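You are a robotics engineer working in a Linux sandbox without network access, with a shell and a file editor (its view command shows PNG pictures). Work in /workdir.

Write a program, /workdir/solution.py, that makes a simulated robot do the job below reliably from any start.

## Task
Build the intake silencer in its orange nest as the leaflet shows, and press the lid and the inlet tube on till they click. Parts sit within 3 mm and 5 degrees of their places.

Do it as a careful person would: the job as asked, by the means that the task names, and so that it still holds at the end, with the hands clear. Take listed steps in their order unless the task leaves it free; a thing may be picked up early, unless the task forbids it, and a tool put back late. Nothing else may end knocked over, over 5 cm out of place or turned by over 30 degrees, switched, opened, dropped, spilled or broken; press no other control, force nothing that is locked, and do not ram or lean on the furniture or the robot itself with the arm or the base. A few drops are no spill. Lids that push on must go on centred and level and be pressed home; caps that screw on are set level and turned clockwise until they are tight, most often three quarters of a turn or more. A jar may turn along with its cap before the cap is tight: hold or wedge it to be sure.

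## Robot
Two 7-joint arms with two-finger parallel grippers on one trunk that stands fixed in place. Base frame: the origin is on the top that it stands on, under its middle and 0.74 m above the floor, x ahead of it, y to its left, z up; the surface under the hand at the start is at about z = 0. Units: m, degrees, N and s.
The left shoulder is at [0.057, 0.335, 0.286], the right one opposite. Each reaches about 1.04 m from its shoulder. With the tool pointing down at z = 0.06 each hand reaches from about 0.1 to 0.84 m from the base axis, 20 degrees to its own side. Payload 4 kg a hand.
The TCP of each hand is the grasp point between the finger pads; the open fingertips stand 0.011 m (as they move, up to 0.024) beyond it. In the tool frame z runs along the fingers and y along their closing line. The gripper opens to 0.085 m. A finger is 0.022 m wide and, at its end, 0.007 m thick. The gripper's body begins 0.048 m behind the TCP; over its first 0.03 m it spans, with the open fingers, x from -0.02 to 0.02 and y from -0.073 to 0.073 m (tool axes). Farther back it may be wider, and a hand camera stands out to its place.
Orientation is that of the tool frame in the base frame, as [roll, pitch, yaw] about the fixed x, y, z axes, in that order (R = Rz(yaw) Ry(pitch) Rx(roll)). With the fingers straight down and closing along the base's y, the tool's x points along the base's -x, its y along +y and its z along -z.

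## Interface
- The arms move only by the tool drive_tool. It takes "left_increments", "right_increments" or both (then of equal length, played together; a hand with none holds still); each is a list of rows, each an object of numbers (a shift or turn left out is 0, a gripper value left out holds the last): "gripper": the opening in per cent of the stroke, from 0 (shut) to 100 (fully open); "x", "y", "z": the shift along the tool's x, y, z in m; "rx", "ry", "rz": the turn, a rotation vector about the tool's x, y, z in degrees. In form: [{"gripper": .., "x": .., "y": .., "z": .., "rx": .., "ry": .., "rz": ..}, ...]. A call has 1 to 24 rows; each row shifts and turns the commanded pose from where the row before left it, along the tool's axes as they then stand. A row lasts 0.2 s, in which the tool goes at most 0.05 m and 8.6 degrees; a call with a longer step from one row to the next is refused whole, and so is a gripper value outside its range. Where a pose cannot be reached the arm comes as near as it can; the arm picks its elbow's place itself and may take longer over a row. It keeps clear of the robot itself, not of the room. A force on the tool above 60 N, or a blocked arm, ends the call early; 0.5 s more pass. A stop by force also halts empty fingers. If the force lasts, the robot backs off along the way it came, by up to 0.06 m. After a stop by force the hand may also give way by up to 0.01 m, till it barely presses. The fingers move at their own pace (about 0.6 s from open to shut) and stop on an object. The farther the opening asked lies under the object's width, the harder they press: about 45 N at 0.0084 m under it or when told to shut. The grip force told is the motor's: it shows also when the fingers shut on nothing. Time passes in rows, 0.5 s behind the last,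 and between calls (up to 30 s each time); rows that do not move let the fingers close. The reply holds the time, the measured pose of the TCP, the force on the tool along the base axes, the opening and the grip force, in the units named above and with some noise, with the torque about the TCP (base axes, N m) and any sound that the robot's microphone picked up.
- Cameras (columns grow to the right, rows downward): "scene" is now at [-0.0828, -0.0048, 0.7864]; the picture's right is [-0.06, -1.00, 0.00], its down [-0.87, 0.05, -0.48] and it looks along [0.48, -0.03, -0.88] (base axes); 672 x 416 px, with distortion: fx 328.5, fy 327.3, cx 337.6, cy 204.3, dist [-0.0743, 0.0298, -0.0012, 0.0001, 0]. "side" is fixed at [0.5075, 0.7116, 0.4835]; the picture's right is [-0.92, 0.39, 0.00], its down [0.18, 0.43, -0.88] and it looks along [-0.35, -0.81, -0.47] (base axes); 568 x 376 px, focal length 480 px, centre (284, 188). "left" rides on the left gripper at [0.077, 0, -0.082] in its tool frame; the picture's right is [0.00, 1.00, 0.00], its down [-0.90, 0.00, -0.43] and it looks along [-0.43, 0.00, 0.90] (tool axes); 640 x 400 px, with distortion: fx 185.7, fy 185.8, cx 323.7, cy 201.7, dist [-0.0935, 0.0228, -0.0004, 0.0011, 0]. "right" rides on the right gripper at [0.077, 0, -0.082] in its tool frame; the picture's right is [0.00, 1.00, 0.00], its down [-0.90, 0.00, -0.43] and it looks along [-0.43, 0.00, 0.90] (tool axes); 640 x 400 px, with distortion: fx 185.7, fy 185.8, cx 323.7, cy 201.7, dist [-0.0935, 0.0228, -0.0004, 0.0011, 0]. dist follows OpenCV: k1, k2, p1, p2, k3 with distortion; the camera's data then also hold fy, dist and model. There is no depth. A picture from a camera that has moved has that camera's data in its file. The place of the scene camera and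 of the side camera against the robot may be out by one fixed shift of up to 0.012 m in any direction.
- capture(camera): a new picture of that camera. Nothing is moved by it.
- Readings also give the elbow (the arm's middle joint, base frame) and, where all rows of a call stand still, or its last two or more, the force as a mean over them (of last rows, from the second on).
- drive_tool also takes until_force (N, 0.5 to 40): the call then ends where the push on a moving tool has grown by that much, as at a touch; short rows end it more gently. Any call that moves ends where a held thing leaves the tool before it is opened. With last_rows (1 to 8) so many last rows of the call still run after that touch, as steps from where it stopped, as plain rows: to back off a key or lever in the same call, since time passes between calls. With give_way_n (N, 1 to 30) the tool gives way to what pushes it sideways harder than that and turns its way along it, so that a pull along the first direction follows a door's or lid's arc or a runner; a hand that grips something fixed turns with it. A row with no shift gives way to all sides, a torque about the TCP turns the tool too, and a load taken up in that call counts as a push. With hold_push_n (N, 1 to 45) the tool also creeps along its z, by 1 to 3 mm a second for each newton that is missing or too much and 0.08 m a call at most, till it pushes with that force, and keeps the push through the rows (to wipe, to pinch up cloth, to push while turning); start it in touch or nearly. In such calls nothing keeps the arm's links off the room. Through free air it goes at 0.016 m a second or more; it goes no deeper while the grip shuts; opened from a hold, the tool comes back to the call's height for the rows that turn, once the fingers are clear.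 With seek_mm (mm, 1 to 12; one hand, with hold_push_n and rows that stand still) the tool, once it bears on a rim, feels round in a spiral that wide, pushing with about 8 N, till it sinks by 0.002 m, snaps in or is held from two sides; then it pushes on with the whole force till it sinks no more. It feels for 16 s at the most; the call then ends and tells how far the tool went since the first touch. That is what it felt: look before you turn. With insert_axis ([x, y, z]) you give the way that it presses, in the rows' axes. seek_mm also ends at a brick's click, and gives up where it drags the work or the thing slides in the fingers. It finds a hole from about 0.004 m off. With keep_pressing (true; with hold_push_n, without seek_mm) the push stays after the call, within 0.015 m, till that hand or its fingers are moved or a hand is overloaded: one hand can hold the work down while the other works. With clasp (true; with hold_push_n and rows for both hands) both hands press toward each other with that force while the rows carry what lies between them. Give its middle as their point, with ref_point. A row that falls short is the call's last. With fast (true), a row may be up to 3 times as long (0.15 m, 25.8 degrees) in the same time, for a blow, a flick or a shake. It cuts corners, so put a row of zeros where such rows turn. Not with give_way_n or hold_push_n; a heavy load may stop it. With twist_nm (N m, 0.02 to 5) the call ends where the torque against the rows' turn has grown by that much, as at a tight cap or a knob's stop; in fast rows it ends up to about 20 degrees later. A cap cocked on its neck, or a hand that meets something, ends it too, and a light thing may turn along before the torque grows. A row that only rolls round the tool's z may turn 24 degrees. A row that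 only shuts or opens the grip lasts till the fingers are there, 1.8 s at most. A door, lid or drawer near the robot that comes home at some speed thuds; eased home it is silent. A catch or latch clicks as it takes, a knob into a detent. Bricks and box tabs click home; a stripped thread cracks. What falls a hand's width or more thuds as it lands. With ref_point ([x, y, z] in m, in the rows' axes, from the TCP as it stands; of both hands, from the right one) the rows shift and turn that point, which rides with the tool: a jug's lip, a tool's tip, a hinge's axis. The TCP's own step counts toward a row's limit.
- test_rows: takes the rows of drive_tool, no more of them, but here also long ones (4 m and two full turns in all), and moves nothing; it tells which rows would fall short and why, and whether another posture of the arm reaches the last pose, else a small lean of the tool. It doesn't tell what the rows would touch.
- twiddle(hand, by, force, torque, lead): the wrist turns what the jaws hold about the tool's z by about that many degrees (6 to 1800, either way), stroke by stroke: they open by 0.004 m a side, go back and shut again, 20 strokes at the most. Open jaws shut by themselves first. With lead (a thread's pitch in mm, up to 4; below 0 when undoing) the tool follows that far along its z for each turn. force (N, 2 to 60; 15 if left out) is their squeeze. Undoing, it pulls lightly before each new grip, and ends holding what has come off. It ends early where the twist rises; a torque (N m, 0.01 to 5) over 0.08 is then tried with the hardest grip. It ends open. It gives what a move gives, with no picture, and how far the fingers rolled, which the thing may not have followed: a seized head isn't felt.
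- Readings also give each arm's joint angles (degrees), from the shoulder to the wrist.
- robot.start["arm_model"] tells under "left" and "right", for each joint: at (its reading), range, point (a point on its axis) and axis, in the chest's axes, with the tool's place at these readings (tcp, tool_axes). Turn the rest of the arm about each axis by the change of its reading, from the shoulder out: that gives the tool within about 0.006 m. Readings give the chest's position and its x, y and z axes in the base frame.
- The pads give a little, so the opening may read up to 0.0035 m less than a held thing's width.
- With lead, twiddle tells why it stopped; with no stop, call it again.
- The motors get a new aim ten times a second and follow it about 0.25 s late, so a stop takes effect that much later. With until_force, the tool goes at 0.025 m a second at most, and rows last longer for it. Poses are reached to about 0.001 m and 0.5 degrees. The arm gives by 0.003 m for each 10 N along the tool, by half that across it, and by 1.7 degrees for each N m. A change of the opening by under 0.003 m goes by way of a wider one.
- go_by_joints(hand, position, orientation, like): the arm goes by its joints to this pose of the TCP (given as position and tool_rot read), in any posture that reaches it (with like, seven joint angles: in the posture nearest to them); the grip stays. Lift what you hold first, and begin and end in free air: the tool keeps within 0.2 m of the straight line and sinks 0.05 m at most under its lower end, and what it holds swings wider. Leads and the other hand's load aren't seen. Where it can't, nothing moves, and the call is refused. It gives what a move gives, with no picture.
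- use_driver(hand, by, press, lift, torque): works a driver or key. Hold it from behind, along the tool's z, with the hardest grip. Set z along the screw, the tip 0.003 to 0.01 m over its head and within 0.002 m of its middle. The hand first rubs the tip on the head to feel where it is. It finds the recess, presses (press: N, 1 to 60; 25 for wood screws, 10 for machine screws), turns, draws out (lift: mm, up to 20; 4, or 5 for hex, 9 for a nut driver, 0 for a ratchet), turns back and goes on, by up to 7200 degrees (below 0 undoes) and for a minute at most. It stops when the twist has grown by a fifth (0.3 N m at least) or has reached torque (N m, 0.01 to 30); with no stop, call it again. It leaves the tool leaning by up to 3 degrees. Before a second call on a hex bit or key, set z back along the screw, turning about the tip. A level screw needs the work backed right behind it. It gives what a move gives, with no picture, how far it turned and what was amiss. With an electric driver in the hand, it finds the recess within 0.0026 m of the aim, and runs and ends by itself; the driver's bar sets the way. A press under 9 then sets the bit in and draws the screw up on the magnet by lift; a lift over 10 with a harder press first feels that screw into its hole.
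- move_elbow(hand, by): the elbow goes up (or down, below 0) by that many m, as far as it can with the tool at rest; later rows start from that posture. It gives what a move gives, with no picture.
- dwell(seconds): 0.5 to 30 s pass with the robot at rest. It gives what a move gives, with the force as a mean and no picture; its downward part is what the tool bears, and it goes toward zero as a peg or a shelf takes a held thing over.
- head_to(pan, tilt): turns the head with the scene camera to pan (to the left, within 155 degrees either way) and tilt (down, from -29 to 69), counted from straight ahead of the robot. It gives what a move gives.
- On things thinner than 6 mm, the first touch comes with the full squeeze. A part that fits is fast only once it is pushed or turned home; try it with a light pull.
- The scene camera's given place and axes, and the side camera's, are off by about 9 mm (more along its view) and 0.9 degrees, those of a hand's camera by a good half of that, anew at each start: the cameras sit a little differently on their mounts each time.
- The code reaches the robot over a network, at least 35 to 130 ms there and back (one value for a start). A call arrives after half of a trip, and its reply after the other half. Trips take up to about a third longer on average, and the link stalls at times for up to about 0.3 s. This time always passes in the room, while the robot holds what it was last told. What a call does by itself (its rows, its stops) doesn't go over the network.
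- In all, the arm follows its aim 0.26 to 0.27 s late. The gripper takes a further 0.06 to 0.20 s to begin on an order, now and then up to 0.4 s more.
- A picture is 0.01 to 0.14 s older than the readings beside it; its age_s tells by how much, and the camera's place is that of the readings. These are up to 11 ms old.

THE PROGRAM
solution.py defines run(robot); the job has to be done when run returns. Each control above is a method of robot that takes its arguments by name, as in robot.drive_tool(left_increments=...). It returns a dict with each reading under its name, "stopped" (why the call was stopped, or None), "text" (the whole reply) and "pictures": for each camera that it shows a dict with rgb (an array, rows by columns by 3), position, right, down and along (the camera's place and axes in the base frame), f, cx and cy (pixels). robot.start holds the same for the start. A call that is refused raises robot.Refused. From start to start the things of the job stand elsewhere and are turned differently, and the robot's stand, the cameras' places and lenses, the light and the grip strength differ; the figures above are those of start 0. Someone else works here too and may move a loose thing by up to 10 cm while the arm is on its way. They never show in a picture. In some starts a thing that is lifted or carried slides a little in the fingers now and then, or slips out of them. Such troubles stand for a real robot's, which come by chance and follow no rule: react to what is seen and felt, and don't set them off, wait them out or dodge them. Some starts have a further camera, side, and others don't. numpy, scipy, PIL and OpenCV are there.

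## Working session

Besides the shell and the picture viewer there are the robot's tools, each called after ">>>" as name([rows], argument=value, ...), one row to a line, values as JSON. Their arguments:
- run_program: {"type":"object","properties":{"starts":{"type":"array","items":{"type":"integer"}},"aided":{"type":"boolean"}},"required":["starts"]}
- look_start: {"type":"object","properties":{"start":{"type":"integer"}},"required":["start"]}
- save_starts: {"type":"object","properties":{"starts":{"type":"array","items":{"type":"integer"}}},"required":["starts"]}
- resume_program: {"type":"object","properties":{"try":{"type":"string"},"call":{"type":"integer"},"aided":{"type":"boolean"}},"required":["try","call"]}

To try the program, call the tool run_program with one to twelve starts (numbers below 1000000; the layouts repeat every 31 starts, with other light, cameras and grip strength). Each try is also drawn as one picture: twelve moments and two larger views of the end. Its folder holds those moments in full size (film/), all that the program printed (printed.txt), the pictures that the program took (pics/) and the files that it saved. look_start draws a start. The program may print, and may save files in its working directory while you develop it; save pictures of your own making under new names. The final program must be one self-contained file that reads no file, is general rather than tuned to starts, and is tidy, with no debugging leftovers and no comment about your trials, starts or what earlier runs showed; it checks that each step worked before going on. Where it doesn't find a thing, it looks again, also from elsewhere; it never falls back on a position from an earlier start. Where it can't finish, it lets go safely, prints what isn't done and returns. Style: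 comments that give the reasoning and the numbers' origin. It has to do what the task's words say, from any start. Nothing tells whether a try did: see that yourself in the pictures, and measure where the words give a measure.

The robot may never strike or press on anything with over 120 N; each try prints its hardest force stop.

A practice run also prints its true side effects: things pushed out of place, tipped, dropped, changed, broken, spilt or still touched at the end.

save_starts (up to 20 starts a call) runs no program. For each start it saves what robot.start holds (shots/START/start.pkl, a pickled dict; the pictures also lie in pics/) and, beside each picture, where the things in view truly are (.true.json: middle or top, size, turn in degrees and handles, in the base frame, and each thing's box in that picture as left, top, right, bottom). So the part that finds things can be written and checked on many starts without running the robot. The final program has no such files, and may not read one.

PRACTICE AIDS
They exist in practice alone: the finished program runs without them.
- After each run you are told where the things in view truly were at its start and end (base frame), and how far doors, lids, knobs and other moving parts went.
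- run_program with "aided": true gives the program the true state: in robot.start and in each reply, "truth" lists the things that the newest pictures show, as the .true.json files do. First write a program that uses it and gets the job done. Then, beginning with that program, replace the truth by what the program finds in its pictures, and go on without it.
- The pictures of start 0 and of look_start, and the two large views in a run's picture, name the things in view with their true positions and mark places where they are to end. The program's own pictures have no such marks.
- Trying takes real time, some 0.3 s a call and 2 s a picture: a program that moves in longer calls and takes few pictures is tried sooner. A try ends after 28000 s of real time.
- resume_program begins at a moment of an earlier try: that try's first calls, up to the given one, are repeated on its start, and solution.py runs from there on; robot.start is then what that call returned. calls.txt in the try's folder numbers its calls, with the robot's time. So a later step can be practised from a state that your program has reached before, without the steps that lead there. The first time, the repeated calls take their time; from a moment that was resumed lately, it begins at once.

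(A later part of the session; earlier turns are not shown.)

```bash
cd /workdir; cat src/g_job.py
```

```text
# ------------------------------------------------------------------------------------- gripping

YAWS = DEG * np.arange(0, 360, 15)
RELEASE = 8 * MM  # the fingers open by this much to let go
SURE = 0.5  # the least score at which a measured part is believed

Plan = namedtuple('Plan', 'route width spare direct cost')


def poses_holding(point, local, yaw, lean):
    """Tool poses with these yaws and leans that bring a point given in tool axes to a point of the bench."""
    poses = np.c_[np.zeros((len(yaw), 3)), yaw, lean]
    poses[:, :3] = point - (tool_axes(poses) @ np.asarray(local)[..., None])[..., 0]
    return poses


def grasps(part, state, floor, by_ends):
    """Tool poses that grip a part across its axis, or a lying one by its ends, and what each costs."""
    course = np.arctan2(state.axis[1], state.axis[0])
    if by_ends:
        width, over = part.height, 6 * MM
        yaw, lean, rank = grid(course + DEG * np.array([90, -90]), DEG * np.array([0, 20, -20, 40]), [0]).T
        heights = np.full(len(yaw), part.height / 2)
    else:
        width, over = part.width, part.over
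        yaws = YAWS if abs(state.axis[2]) > 0.995 else [course, course + np.pi]
        leans = DEG * np.array([0, 10, -10, 20, -20, 30, -30, 45, -45, 55, 65])
        yaw, lean, rank = grid(yaws, leans, np.arange(len(part.grips))).T
        heights = part.grips[rank.astype(int)]
    poses = poses_holding(state.foot + heights[:, None] * state.axis, [0, 0, tip_reach(width) - over], yaw, lean)
    corner = poses[:, 2] - tip_reach(width) * np.cos(lean) - PAD_HALF_WIDTH * np.abs(np.sin(lean))
    poses[:, 2] += np.maximum(floor + 2 * MM - corner, 0)  # the pads' lowest corner stays 2 mm off the surface
    return poses, 3 * np.abs(lean) + 0.4 * rank, width


def in_hand(part, state, position, axes, by_ends=False):
    """A part's state in tool axes once the pads have centred and squared it."""
    middle, axis = (part.middle(state) - position) @ axes * [1, 0, 1], state.axis @ axes
    axis = unit(axis * ([0, 1, 0] if by_ends else [1, 0, 1]))
    return State(middle - axis * part.height / 2, axis)


def upright_lean(grip):
    """The lean of the tool at which the held part stands upright."""
    return np.arctan2(grip.axis[0], -grip.axis[2]) if abs(grip.axis[1]) < 0.5 else np.pi


def load_shape(part, grip):
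    """Points round a held part; a thin one is widened so that nothing slips between two poses of a path."""
    height, share_out, angle = grid([0, part.height], [0.5, 1], YAWS[::2]).T
    points = (share_out * max(part.radius, 0.014))[:, None] * heading(angle) + height[:, None] * UP
    return grip.foot + points @ axes_along(grip.axis).T, np.zeros(len(points))


# -------------------------------------------------------------------------------------- the job

class Job:
    def __init__(self, robot):
        self.robot, self.reading = robot, robot.start
        self.arms = [Arm(self, name) for name in HANDS]
        self.arm = self.bench = None  # the arm at work, and what is known of the bench
        self.head_offset = np.zeros(3)
        self.held = None  # the part in the fingers, its state in tool axes and the width gripped
        self.last_seen = {}
        self.clicked = False

    def call(self, tool, **arguments):
        self.reading = getattr(self.robot, tool)(**arguments)
        self.clicked |= any('snap' in line or 'click' in line for line in self.reading['text'].splitlines()
                            if line.startswith('heard'))
        return self.reading['stopped']

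    def other(self, arm):
        return self.arms[arm is self.arms[0]]

    def build(self):
        self.find_bench()
        for self.arm in self.arms:
            self.park()
        self.survey()
        first = min(self.arms, key=lambda arm: norm(arm.shoulder - self.last_seen.get(BOWL, self.bench.nest.origin)))
        for arm in (self.other(first), first):  # both now, while the ring is still empty
            self.use(arm)
            self.calibrate()
        for part in PARTS:
            self.fit(part)
        self.park()

    # Moving about.

    def go(self, goals, costs, gap, **options):
        """Takes the cheapest route that model and controller both accept; says which goal it led to."""
        arm = self.arm
        routes = arm.routes(goals, costs, [arm.gap, gap], self.bench.things(), **options)
        route = next(filter(arm.allowed, itertools.islice(routes, 12)), None)
        if route is None:
            raise Upset(f'no way for the {arm.name} arm')
        arm.travel(route.path, gap)
        return goals[route.goal]

    def park(self):
        """High over the leaflet and out to the arm's own side, where it hides little from the head."""
        arm = self.arm
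        goals = grid([0.3, 0.36, 0.42], np.sign(arm.shoulder[1]) * np.array([0.2, 0.26, 0.32, 0.38]), [0.34],
                     DEG * np.array([150, 180, 210]), [0])
        self.go(goals, 15 * (0.38 - np.abs(goals[:, 1])) + 3 * np.abs(goals[:, 0] - 0.36), FULL_GAP)
        arm.rest = arm.joints

    def use(self, arm):
        if arm is not self.arm and norm(self.arm.joints - self.arm.rest) > 2 * DEG:
            self.park()
        self.arm = arm
        self.bench.nest = arm.nest or self.bench.nest

    def look(self, point, earlier=(), distance=0.15, turned=False):
        """A hand picture of a point, from another direction than the earlier ones, or with the hand turned."""
        arm = self.arm
        yaw, lean, ahead, aside, extra = grid(YAWS, DEG * np.array([-15, 0, 15, 30, 45]), DEG * np.array([-5, 20]),
                                              DEG * np.array([-20, 0, 20]), [0, 0.04, 0.1]).T
        ray = unit(np.c_[-np.tan(ahead), np.tan(aside), np.ones(len(yaw))])
        goals = poses_holding(point, arm.camera + (distance + extra)[:, None] * ray, yaw, lean)
        cameras = goals[:, :3] + tool_axes(goals) @ arm.camera
        slant = angle_between(cameras - point, UP)
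        good = (slant < 45 * DEG) & (goals[:, 2] > 0.09) & self.bench.open_to(cameras, point)  # 0.09: over any part
        costs = 20 * extra + np.abs(lean) + 2 * np.abs(slant - 25 * DEG)
        stack = [part.solid(self.bench.home(part)) for part in self.bench.seated]
        if stack and clearance(stack, point) > 0 and norm((point - self.bench.nest.origin)[:2]) > RING_BORE:
            costs += 3 * ~in_sight(cameras, np.tile(point, (len(cameras), 1)), stack)
        for view in earlier:
            good &= angle_between(cameras - point, view.position - point) > 25 * DEG
        if turned:
            apart = np.min([np.abs(wrap(yaw - np.arctan2(-view.axes[0, 0], view.axes[1, 0]))) for view in earlier], 0)
            costs += 3 * ramp(apart, 80 * DEG, 0)
        self.go(goals[good], costs[good], FULL_GAP)
        return arm.picture()

    # Finding things.

    def head_views(self):
        """The head's picture as it stands, and then, as long as more are asked for, with the head turned."""
        for pan, tilt in ((None, None), (30, 62), (-30, 62), (0, 45), (0, 60)):
            if pan is not None:
                self.call('head_to', pan=pan, tilt=tilt)
            view = View(self.robot.capture(camera='scene')['pictures']['scene'])
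            view.position = view.position + self.head_offset
            yield view

    def find_bench(self):
        for view in itertools.chain([View(self.robot.start['pictures']['scene'])], self.head_views()):
            nest, _ = match_flat(view, (0.42, 0), 0.45, PLATE_TOP, nest_pattern, YAWS)
            nest, score = match_flat(view, nest.origin, 0.02, PLATE_TOP, nest_pattern, nest.yaw + DEG * np.arange(-12, 13, 3))
            if score > 0.4:
                leaflet, score = find_leaflet(view, nest)
                if score > 0.35:
                    self.bench = Bench(nest, leaflet, find_mat(view, nest))
                    return
        raise Stuck('the nest and the leaflet were not found')

    def survey(self, view=None):
        """Notes roughly where the head sees the loose parts and the peg board."""
        bench, view = self.bench, view or next(self.head_views())
        if not bench.board:
            bench.find_board([view], bench.nest.origin, 0.45)
        finds = bench.identify([view], bench.nest.origin, 0.55, close=False)
        self.note(finds, 0.15)
        return finds

    def note(self, finds, least=SURE):
        for part, find in finds.items():
            if find.score > least:
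                self.bench.states[part], self.last_seen[part] = find.state, part.middle(find.state)

    def calibrate(self):
        """Four views of the nest, far and near, with the hand turned a quarter round each time."""
        arm, bench, views = self.arm, self.bench, []
        for distance in (0.24, 0.15, 0.22, 0.14, 0.2, 0.16):
            views.append(self.look(bench.nest.origin + PLATE_TOP * UP, views[-2:], distance, turned=bool(views)))
            if len(views) >= 4:
                mount, nest, fit = calibrate(views, bench.nest)
                if fit > 0.75:
                    break
        if fit < 0.6:
            raise Stuck(f'the {arm.name} camera could not be calibrated')
        if self.other(arm).mount is None:  # whatever the head saw is off by about as much as the nest was
            self.head_offset = nest.origin - bench.nest.origin
            bench.move(self.head_offset)
            self.last_seen = {part: point + self.head_offset for part, point in self.last_seen.items()}
        arm.mount, arm.nest, bench.nest = mount, nest, nest
        self.study([view.remounted(mount) for view in views[::-1]], nest.origin)

    def study(self, views, point):
        """Measures whatever these views show round a point."""
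        self.bench.find_board(views, point, 0.13)
        finds = self.bench.identify(views, point, 0.13, close=True)
        self.note(finds)
        return {part: find for part, find in finds.items() if find.score > SURE}

    def inspect(self, part, point):
        """Looks at a point from two sides; gives the part's state if it is thereabouts."""
        for _ in range(2):
            views = [self.look(point)]
            views.append(self.look(point, views))
            find = self.study(views, point).get(part)
            if find is None:
                return None
            if norm(part.middle(find.state) - point) < 0.05:
                break
            point = part.middle(find.state)  # too near the picture's edge for a good measure
        return find.state

    def leads(self, part):
        """Places to look for a part, the likeliest first."""
        if part in self.last_seen:
            yield self.last_seen[part]
        self.park()
        for view in self.head_views():
            find = self.survey(view).get(part)
            if find:
                yield part.middle(find.state)
        bench = self.bench
        yield from (spot.origin + 0.025 * UP for spot in (bench.nest, bench.board) if spot)
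        for point in bench.nest.origin + np.r_[0.16 * heading(YAWS[::4]), 0.32 * heading(YAWS[::2])] + 0.02 * UP:
            if bench.on_mat(point) > 0 and clearance(bench.furniture(), point) > 0.02:
                yield point

    def locate(self, part):
        """Finds a part and measures it with the camera of the arm that is to take it."""
        tried = []
        for point in self.leads(part):
            if any(norm(point - old) < 0.02 for old in tried):
                continue
            tried.append(point)
            guess = self.bench.states.get(part) or self.bench.resting(part, point, UP)
            for arm in self.ranked_arms(part, guess):
                self.use(arm)
                try:
                    state = self.inspect(part, point)
                except Upset as upset:
                    self.recover(upset)
                    continue
                if state:
                    return state
                break
            self.bench.states.pop(part, None)
        raise Stuck(f'the {part.name} was not found')

    # Planning.

    def puts(self, part, grip, direct):
        """Tool poses that put a held part into the nest, or else down on the mat, upright if that can be."""
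        lean, bench = upright_lean(grip), self.bench
        if direct:
            poses = poses_holding(bench.home(part).foot, grip.foot, YAWS, np.full(len(YAWS), lean))
            return poses[:len(YAWS) * (abs(lean) < 50 * DEG)], np.zeros(len(YAWS))[:len(YAWS) * (abs(lean) < 50 * DEG)]
        height = part.height / 2
        if abs(lean) > 50 * DEG:  # the hand cannot lean that far over the table: the part goes on its side
            lean, height = (lean - np.sign(lean) * 90 * DEG) * (abs(grip.axis[1]) < 0.5), part.radius
        spots = bench.free_spots(part, self.last_seen[part])[:24:3]
        rank, yaw = grid(np.arange(len(spots)), YAWS).T
        middle = grip.foot + grip.axis * part.height / 2
        return poses_holding(spots[rank.astype(int)] + height * UP, middle, yaw, np.full(len(yaw), lean)), 0.15 * rank

    def carries(self, arm, part, grip, width, direct, start=None):
        """Routes for a held part. It comes down on the nest from 10 mm over whatever stands in it."""
        bench = self.bench
        top = max([RING_TOP] + [other.seat + other.height for other in bench.seated])
        drop = top + 0.01 - part.seat if direct else 0.02
        return arm.routes(*self.puts(part, grip, direct), [width, width + RELEASE], bench.things(skip=part),
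                          drop=drop, load=load_shape(part, grip), start=start, batches=4)

    def plan(self, arm, part, state, may_seat=True):
        """A grasp from which the part can be put in; failing that, one that brings it to a better place."""
        bench = self.bench
        things = bench.things(skip=part)
        ways = [(True, False)] * may_seat + [(False, False)] + [(False, True)] * int(abs(state.axis[2]) < 0.2)
        for (direct, by_ends), spare in itertools.product(ways, (0.02, 0.007)):
            poses, costs, width = grasps(part, state, bench.floor(part.middle(state)), by_ends)
            grips = [in_hand(part, state, pose[:3], tool_axes(pose), by_ends) for pose in poses]
            verdicts = {}
            for i, grip in enumerate(grips):
                key = tuple(np.round(np.r_[grip.foot, 0.03 * grip.axis], 4))
                if key not in verdicts:
                    puts = self.puts(part, grip, direct)[0][:len(YAWS)]
                    room = arm.room(puts, hand_shape([width, width + RELEASE]), [TABLE] + things)
                    lean = abs(upright_lean(grip))
                    verdicts[key] = np.inf if not (room > 0.5 * MM).any() else 3 * min(lean, 2.0) + 3 * (lean > 50 * DEG)
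                costs[i] += verdicts[key]
            good = np.isfinite(costs)
            drop = max(0.035, (part.height if abs(state.axis[2]) > 0.2 else 2 * part.radius) + 0.005)
            picks = arm.routes(poses[good], costs[good], [width, width + spare], things + [part.solid(state, -3 * MM)], drop=drop)
            for pick in itertools.islice(picks, 10):
                grip = grips[np.flatnonzero(good)[pick.goal]]
                for carry in itertools.islice(self.carries(arm, part, grip, width, direct, pick), 2):
                    if arm is not self.arm or arm.allowed(pick, carry):
                        return Plan(pick, width, spare, direct, costs[good][pick.goal] + 4 * (not direct))
        return None

    def ranked_arms(self, part, state):
        """The arm at work stays at work unless the other has a clearly better grasp."""
        costs = {}
        for arm in (self.arm, self.other(self.arm)):
            plan = self.plan(arm, part, state)
            costs[arm] = (plan.cost if plan else 99) + 0.7 * (arm is not self.arm)
            if costs[arm] < 0.7:
                return [arm, self.other(arm)]
        return sorted(costs, key=costs.get)

    # Handling.

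    def fit(self, part):
        """Goes on with a part until a picture shows it seated."""
        for _ in range(10):
            try:
                if part is BOWL and self.clear_ring():
                    continue
                if self.transfer(part, self.locate(part)) and self.confirm(part):
                    print(f'the {part.name} is seated')
                    return
            except Upset as upset:
                self.recover(upset)
        raise Stuck(f'the {part.name} would not go in')

    def clear_ring(self):
        """Sets aside a part that stands where the bowl is to go; says whether there was one."""
        for part, state in self.bench.states.items():
            gap = norm((part.middle(state) - self.bench.nest.origin)[:2]) - BOWL.radius
            if part is not BOWL and gap < (part.radius if abs(state.axis[2]) > 0.9 else part.height / 2) + MM:
                self.transfer(part, self.locate(part), may_seat=False)
                return True
        return False

    def transfer(self, part, state, may_seat=True):
        """Takes a part to the nest or to a better place; says whether it is now in the nest."""
        home = self.bench.home(part)
        if may_seat and norm((state.foot - home.foot)[:2]) < 3 * MM and angle_between(state.axis, UP) < 8 * DEG:
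            if state.foot[2] - home.foot[2] < (12 if part.snaps else 2) * MM:
                return True
        plan = self.plan(self.arm, part, state, may_seat)
        if plan is None:
            self.use(self.other(self.arm))
            raise Upset(f'no grasp for the {part.name}')
        self.pick(part, state, plan)
        if plan.direct:
            self.insert()
        else:
            self.set_down()
        return plan.direct

    def pick(self, part, state, plan):
        arm, path = self.arm, plan.route.path.copy()
        grasp = path[-1].copy()
        hover = max(0.03, (part.solid(state).foot[2] + part.height * max(state.axis[2], 0) + 0.012) - (grasp[2] - tip_reach(plan.width)))
        path[RISE + CROSS:, 2] = np.maximum(path[RISE + CROSS:, 2], min(grasp[2] + hover, path[RISE + CROSS - 1, 2]))
        arm.travel(path, plan.width + plan.spare)

        # Someone may have moved the part while the hand was on its way.
        views, covers = [arm.picture()], self.bench.covers(part, part.middle(state))
        seen, fit = part.refine(views, state, covers, SLIDING)
        if np.sqrt(fit * part.rate(views, seen, np.zeros((1, 3)), covers)[0]) < 0.8 * SURE:
            raise Upset(f'the {part.name} is no longer where it was')
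        grasp[:3] += seen.foot - state.foot
        arm.settle(np.r_[grasp[:2], arm.position[2], grasp[3:]])
        if arm.shift(grasp[:3] - arm.position, 5 * MM, until_force=6):
            raise Upset(f'a finger met something beside the {part.name}')
        arm.settle(grasp)
        arm.open_to(0)
        if abs(arm.gap - plan.width) > 4 * MM:
            raise Upset(f'the fingers did not close on the {part.name}')
        self.held = part, in_hand(part, seen, arm.position, arm.axes, plan.width != part.width), plan.width
        self.bench.states.pop(part)
        self.check_grip()

    def check_grip(self):
        """Measures the held part again: it may have slid or swung between the pads."""
        arm, (part, grip, width) = self.arm, self.held
        if abs(arm.gap - width) > 4 * MM:
            raise Upset(f'the {part.name} has left the fingers')
        x, y, z = arm.axes.T
        free = np.array([np.r_[2 * MM * x, 0, 0, 0], np.r_[3 * MM * z, 0, 0, 0], np.r_[0, 0, 0, 3 * DEG * y]])
        state = State(arm.position + arm.axes @ grip.foot, arm.axes @ grip.axis)
        seen, fit = part.refine([arm.picture()], state, [], free)
        return in_hand(part, seen, arm.position, arm.axes, width != part.width), fit

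    def carry(self, direct):
        """Brings the held part over its place; gives the tool pose that would put it there."""
        arm, (part, grip, width) = self.arm, self.held
        route = next(filter(arm.allowed, itertools.islice(self.carries(arm, part, grip, width, direct), 12)), None)
        if route is None:
            raise Upset(f'no way to carry the {part.name}')
        path = route.path.copy()
        path[RISE + CROSS:] = path[RISE + CROSS - 1]
        arm.travel(path, step=0.03)
        return route.path[-1]

    def held_foot(self):
        return self.arm.position + self.arm.axes @ self.held[1].foot

    def insert(self):
        arm, part = self.arm, self.held[0]
        goal = self.carry(direct=True)
        self.check_grip()
        above = goal + np.r_[(part.entry - part.seat + 3 * MM) * UP, 0, 0]
        arm.settle(np.r_[above[:2], arm.position[2], above[3:]])
        if not arm.shift(above[:3] - arm.position, 5 * MM, until_force=4):
            arm.settle(above)
            arm.shift((part.seat - 4 * MM - self.held_foot()[2]) * UP, 2 * MM, until_force=4)
        self.clicked = False
        if part.snaps:
            self.press(self.held_foot()[2] - part.seat, 18)
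        self.check_grip()
        if self.held_foot()[2] - part.seat > 1.5 * MM:
            raise Upset(f'the {part.name} stopped short of its seat')
        self.release()

    def press(self, depth, force):
        """Pushes down slowly, since the arm's lag adds 4 N to the force at 5 mm/s."""
        self.arm.shift(-(depth + 8 * MM) * UP, MM, until_force=force)

    def set_down(self):
        arm = self.arm
        goal = self.carry(direct=False)
        self.check_grip()
        arm.settle(np.r_[goal[:2], arm.position[2], goal[3:]])
        arm.shift((goal[2] - 4 * MM - arm.position[2]) * UP, 2.5 * MM, until_force=3)
        self.release()

    def release(self):
        """Takes the load off (the arm gives 0.3 mm a newton), opens a little and rises clear."""
        arm, (part, grip, width) = self.arm, self.held
        state = State(self.held_foot(), arm.axes @ grip.axis)
        push = arm.read('force')[2]
        if push > 3:
            arm.shift(0.25 * MM * (push - 2) * UP, 3 * MM)
        arm.open_to(width + RELEASE)
        self.held = None
        self.note({part: Find(1.0, part, state)})
        arm.shift((part.height + 0.01) * UP, 0.012)

    def confirm(self, part):
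        """Whether two pictures show the part within 2 mm and 4 degrees of home."""
        bench, home = self.bench, self.bench.home(part)
        point = home.foot + part.height * UP
        views = [self.look(point, distance=0.14)]
        views.append(self.look(point, views, distance=0.14))
        find = bench.measure(part, views, home)
        if find.score > 0.8 * SURE and norm(find.state.foot - home.foot) < 2.5 * MM and angle_between(find.state.axis, UP) < 4 * DEG:
            bench.states[part] = home
            bench.seated.append(part)
            return True
        return False

    def recover(self, upset):
        print('trouble:', upset)
        arm = self.arm
        if self.held:
            part, _, width = self.held
            if abs(arm.gap - width) < 4 * MM:
                try:
                    return self.set_down()
                except Upset as again:
                    print('trouble:', again)
            self.last_seen[part], self.held = np.r_[arm.position[:2], 0.015], None
        if arm.position[2] < 0.15:
            arm.shift(0.05 * UP, 0.015, until_force=20)


def run(robot):
    job = Job(robot)
    try:
        job.build()
    except (Stuck, Upset, robot.Refused) as reason:
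        print('not finished:', reason)
```

```bash
cd /workdir; cat dev/hooks.py dev/truthhooks.py dev/lib.py dev/build.sh dev/data.py; ls runs dev
```

```text
# ================================================================== development hooks (not in the final file)
import pickle as _pickle, time as _time, traceback as _traceback
_SHORT = {'silencer bowl': 'bowl', 'slotted core': 'core', 'pleated element': 'element', 'silencer lid': 'lid', 'inlet tube': 'tube', 'leaflet': 'leaflet', 'white peg board': 'peg', 'blue elements bin': 'bin'}
_truth, _log = {}, []
def _r(v, k=1e3, n=1): return np.round(np.asarray(v, float) * k, n).tolist()
class _Rec:
    def __init__(s, robot):
        s._robot = robot; s.start = robot.start; s.Refused = robot.Refused; s.n = 0; s._keep('start', {}, robot.start)
    def _keep(s, name, args, r):
        _log.append((name, args, r))
        for t in r.get('truth') or []: _truth[_SHORT.get(t['name'], t['name'])] = t
    def __getattr__(s, name):
        def f(**k):
            r = getattr(s._robot, name)(**k); s.n += 1; s._keep(name, k, r)
            extra = [l for l in r['text'].split('\n') if l.startswith('heard')]
            if name == 'drive_tool':
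                h = 'left' if 'left_increments' in k else 'right'; opt = {a: b for a, b in k.items() if not a.endswith('increments')}
                if extra or r['stopped'] or 'hold_push_n' in opt or norm(np.array(r[h + '_force'])) > 4:
                    print(f'   #{s.n} t{r["time"]}', opt, _r(r[h + '_position']), 'F', r[h + '_force'], 'gap', _r(r[h + '_finger_gap']), (r['stopped'] or '')[:45], extra)
            if name == 'test_rows' and 'fall short' in r['text']: print(f'   #{s.n} test:', r['text'][:150].replace('\n', ' '))
            return r
        return f
def _err(part, st):
    t = _truth.get(part.name)
    tilt = angle_between(st.axis, UP) / DEG
    return f"{part.name} at {_r(part.middle(st))} tilt {tilt:.1f}" + (f" err {_r(part.middle(st) - t['centre'])} true tilt {t['tilt']}" if t else '')
def _wrap(cls, name, after=None, before=None):
    old = getattr(cls, name)
    def f(s, *a, **k):
        if before: before(s, *a, **k)
        r = old(s, *a, **k)
        if after: after(s, r, *a, **k)
        return r
    setattr(cls, name, f)
def _n(): return f'#{len(_log) - 1}'
def _finds(s, r, views, centre, reach, close):
    print(_n(), 'identify', 'close' if close else 'head', '; '.join(f'{_err(p, f.state)} s{f.score:.2f}' for p, f in r.items()))
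_wrap(Bench, 'identify', _finds)
_wrap(Job, 'calibrate', lambda s, r: print(_n(), 'calibrated', s.arm.name, _r(s.arm.mount[:3]), _r(s.arm.mount[3:], 1 / DEG, 2), 'nest', _r(s.arm.nest.origin[:2], n=2), _r(s.arm.nest.yaw, 1 / DEG)))
_wrap(Job, 'pick', before=lambda s, part, st, plan: print(_n(), 'PICK', s.arm.name, _err(part, st), 'yaw/lean', _r(plan.route.path[-1, 3:], 1 / DEG, 0), 'direct' if plan.direct else 'RELAY', _r(plan.spare)))
def _grip(s, r, *a, **k):
    part, g, w = s.held; h = s.arm; t = _truth.get(part.name)
    print(_n(), 'grip', part.name, 'gap', _r(h.gap), 'foot', _r(g.foot), 'seen', _r(r[0].foot - g.foot), _r(wrap(upright_lean(r[0]) - upright_lean(g)), 1 / DEG), f'fit {r[1]:.2f}',
          *(('true', _r((t['centre'] - h.position) @ h.axes - part.middle(g)), t['tilt']) if t else ()), 'foot z', _r(s.held_foot()[2]))
_wrap(Job, 'check_grip', _grip)
_measure = Bench.measure
def _confirm(s, part, old=Job.confirm):
    def m(b, *a):
        f = _measure(b, *a); print(_n(), 'confirm', _err(part, f.state), 'off home', _r(f.state.foot - b.home(part).foot), f's{f.score:.2f}'); return f
    Bench.measure = m
    try: return old(s, part)
    finally: Bench.measure = _measure
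Job.confirm = _confirm
_run = run
def run(robot):
    t = _time.process_time(); rec = _Rec(robot)
    try: _run(rec)
    except Exception: print(_traceback.format_exc())
    print('END calls', rec.n, 'pictures', sum(l[0] == 'capture' for l in _log), 'cpu', round(_time.process_time() - t), 'sim', [l[2].get('time') for l in _log if l[2].get('time')][-1:])
    if not globals().get('_REPLAY'):
        with open('log.pkl', 'wb') as f: _pickle.dump(_log, f)


def _identify(s, views, centre, reach, close):
    out = {}
    for part in PARTS:
        t = _truth.get(part.name)
        if t is None or part in s.seated or norm((np.array(t['centre']) - centre)[:2]) > reach: continue
        c = np.array(t['centre'])
        if t['tilt'] < 10 or t['tilt'] > 170:
            ax = UP if t['tilt'] < 10 else -UP
            st = s.resting(part, c, ax)
            if abs(part.middle(st)[2] - c[2]) > 1.5 * MM: st = State(c - ax * part.height / 2, ax)
            if close: st = part.refine(views, st, s.covers(part, c), SLIDING, (2, 1.5))[0]
        else:
            tl = t['tilt'] * DEG
            axs = heading(DEG * np.arange(0, 360, 10)) * np.sin(tl) + UP * np.cos(tl)
            sc = [part.rate(views, State(c - a * part.height / 2, a), np.zeros((1, 3)), [])[0] for a in axs]
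            ax = axs[np.argmax(sc)]; st = State(c - ax * part.height / 2, ax)
            if close: st = part.refine(views, st, [], np.diag([1 * MM] * 3 + [5 * DEG] * 3))[0]
            print('   lying', part.name, t, _r(st.axis, 1, 2), _r(np.arctan2(st.axis[1], st.axis[0]), 1 / DEG))
        out[part] = Find(1.0, part, st)
    return out
Bench.identify = _identify
def _confirm2(s, part):
    ok = _confirm(s, part); t = _truth[part.name]; home = s.bench.home(part)
    good = norm(part.middle(home) - t['centre']) < 2.5 * MM and t['tilt'] < 4
    if good and not ok: s.bench.states[part] = home; s.bench.seated.append(part)
    if ok and not good: s.bench.seated.remove(part)
    if ok != good: print('   CONFIRM WRONG', ok, t)
    return good
Job.confirm = _confirm2
import sys,time,glob,pickle,os; sys.path.insert(0,'/workdir/dev')
from data import *
for _f in sorted(glob.glob('/workdir/src/[a-y]_*.py')): exec(compile(open(_f).read(),_f,'exec'))
def getpic(f): return list(pickle.load(open(f,'rb'))['pictures'].values())[0]
def mk(f,mount=None,rows=240):
    p=getpic(f); v=View(p); v.rgb=p['rgb']; v.usable[rows:]=0
    return v if mount is None else v.remounted(mount)
def tile(v,centre,pts=(),half=0.05,size=300,gamma=0.6,text=''):
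    c=v.project(centre); h=max(8,v.focal[0]*half/max((centre-v.position)@v.axes[:,2],.02)); k=size/(2*h)
    M=np.array([[k,0,size/2-k*c[0]],[0,k,size/2-k*c[1]]])
    rgb=v.rgb/max(np.percentile(v.rgb,99),1); rgb=(255*np.clip(rgb,0,1)**gamma).astype(np.uint8)
    im=cv2.warpAffine(rgb,M,(size,size),flags=cv2.INTER_CUBIC)
    for P,col in pts:
        for u in v.project(P)@M[:,:2].T+M[:,2]:
            if abs(u).max()<2000: cv2.circle(im,(int(u[0]*16),int(u[1]*16)),12,col,-1,cv2.LINE_AA,4)
    cv2.putText(im,text,(3,14),0,.45,(255,255,0),1,cv2.LINE_AA)
    return im
def outl(part,v,st,covers=()):
    A=axes_along(st.axis); return st.foot+part.outline(v,st.foot,A,list(covers))[0]@A.T
def save(ims,cols=6,out='/tmp/a.png'):
    ims=list(ims); cols=min(cols,len(ims)); ims+= [np.zeros_like(ims[0])]*(-len(ims)%cols)
    cv2.imwrite(out,np.vstack([np.hstack(ims[i:i+cols]) for i in range(0,len(ims),cols)])[...,::-1])
#!/bin/bash
cd /workdir; cat src/[a-y]_*.py > solution.py
[ "$1" = final ] || cat dev/hooks.py >> solution.py
python3 -m py_compile solution.py && wc -l solution.py; rm -rf __pycache__
import pickle, json, glob, os, numpy as np
SHORT={'silencer bowl':'bowl','slotted core':'core','pleated element':'element','silencer lid':'lid','inlet tube':'tube','leaflet':'leaflet','white peg board':'peg','blue elements bin':'bin'}
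def starts(): return sorted(int(os.path.basename(d)) for d in glob.glob('/workdir/shots/*'))
def start(s):
    d=pickle.load(open(f'/workdir/shots/{s}/start.pkl','rb'))
    th={}
    for f in glob.glob(f'/workdir/shots/{s}/pics/*.true.json'):
        for t in json.load(open(f))['things']: th[SHORT[t['name']]]=t
    return d,th
dev:
base.py
bench.pkl
build.sh
cal0.py
cal1.py
cal5.pkl
col.py
data.py
geo.py
hooks.py
kin.py
lib.py
mock.py
prof.py
sheet.py
t_bench.py
truthhooks.py

runs:
003_start24
004_start0
005_start0
006_start0
007_start0
008_start0
010_start1
011_start0
011_start2
011_start23
011_start24
011_start26
011_start28
```

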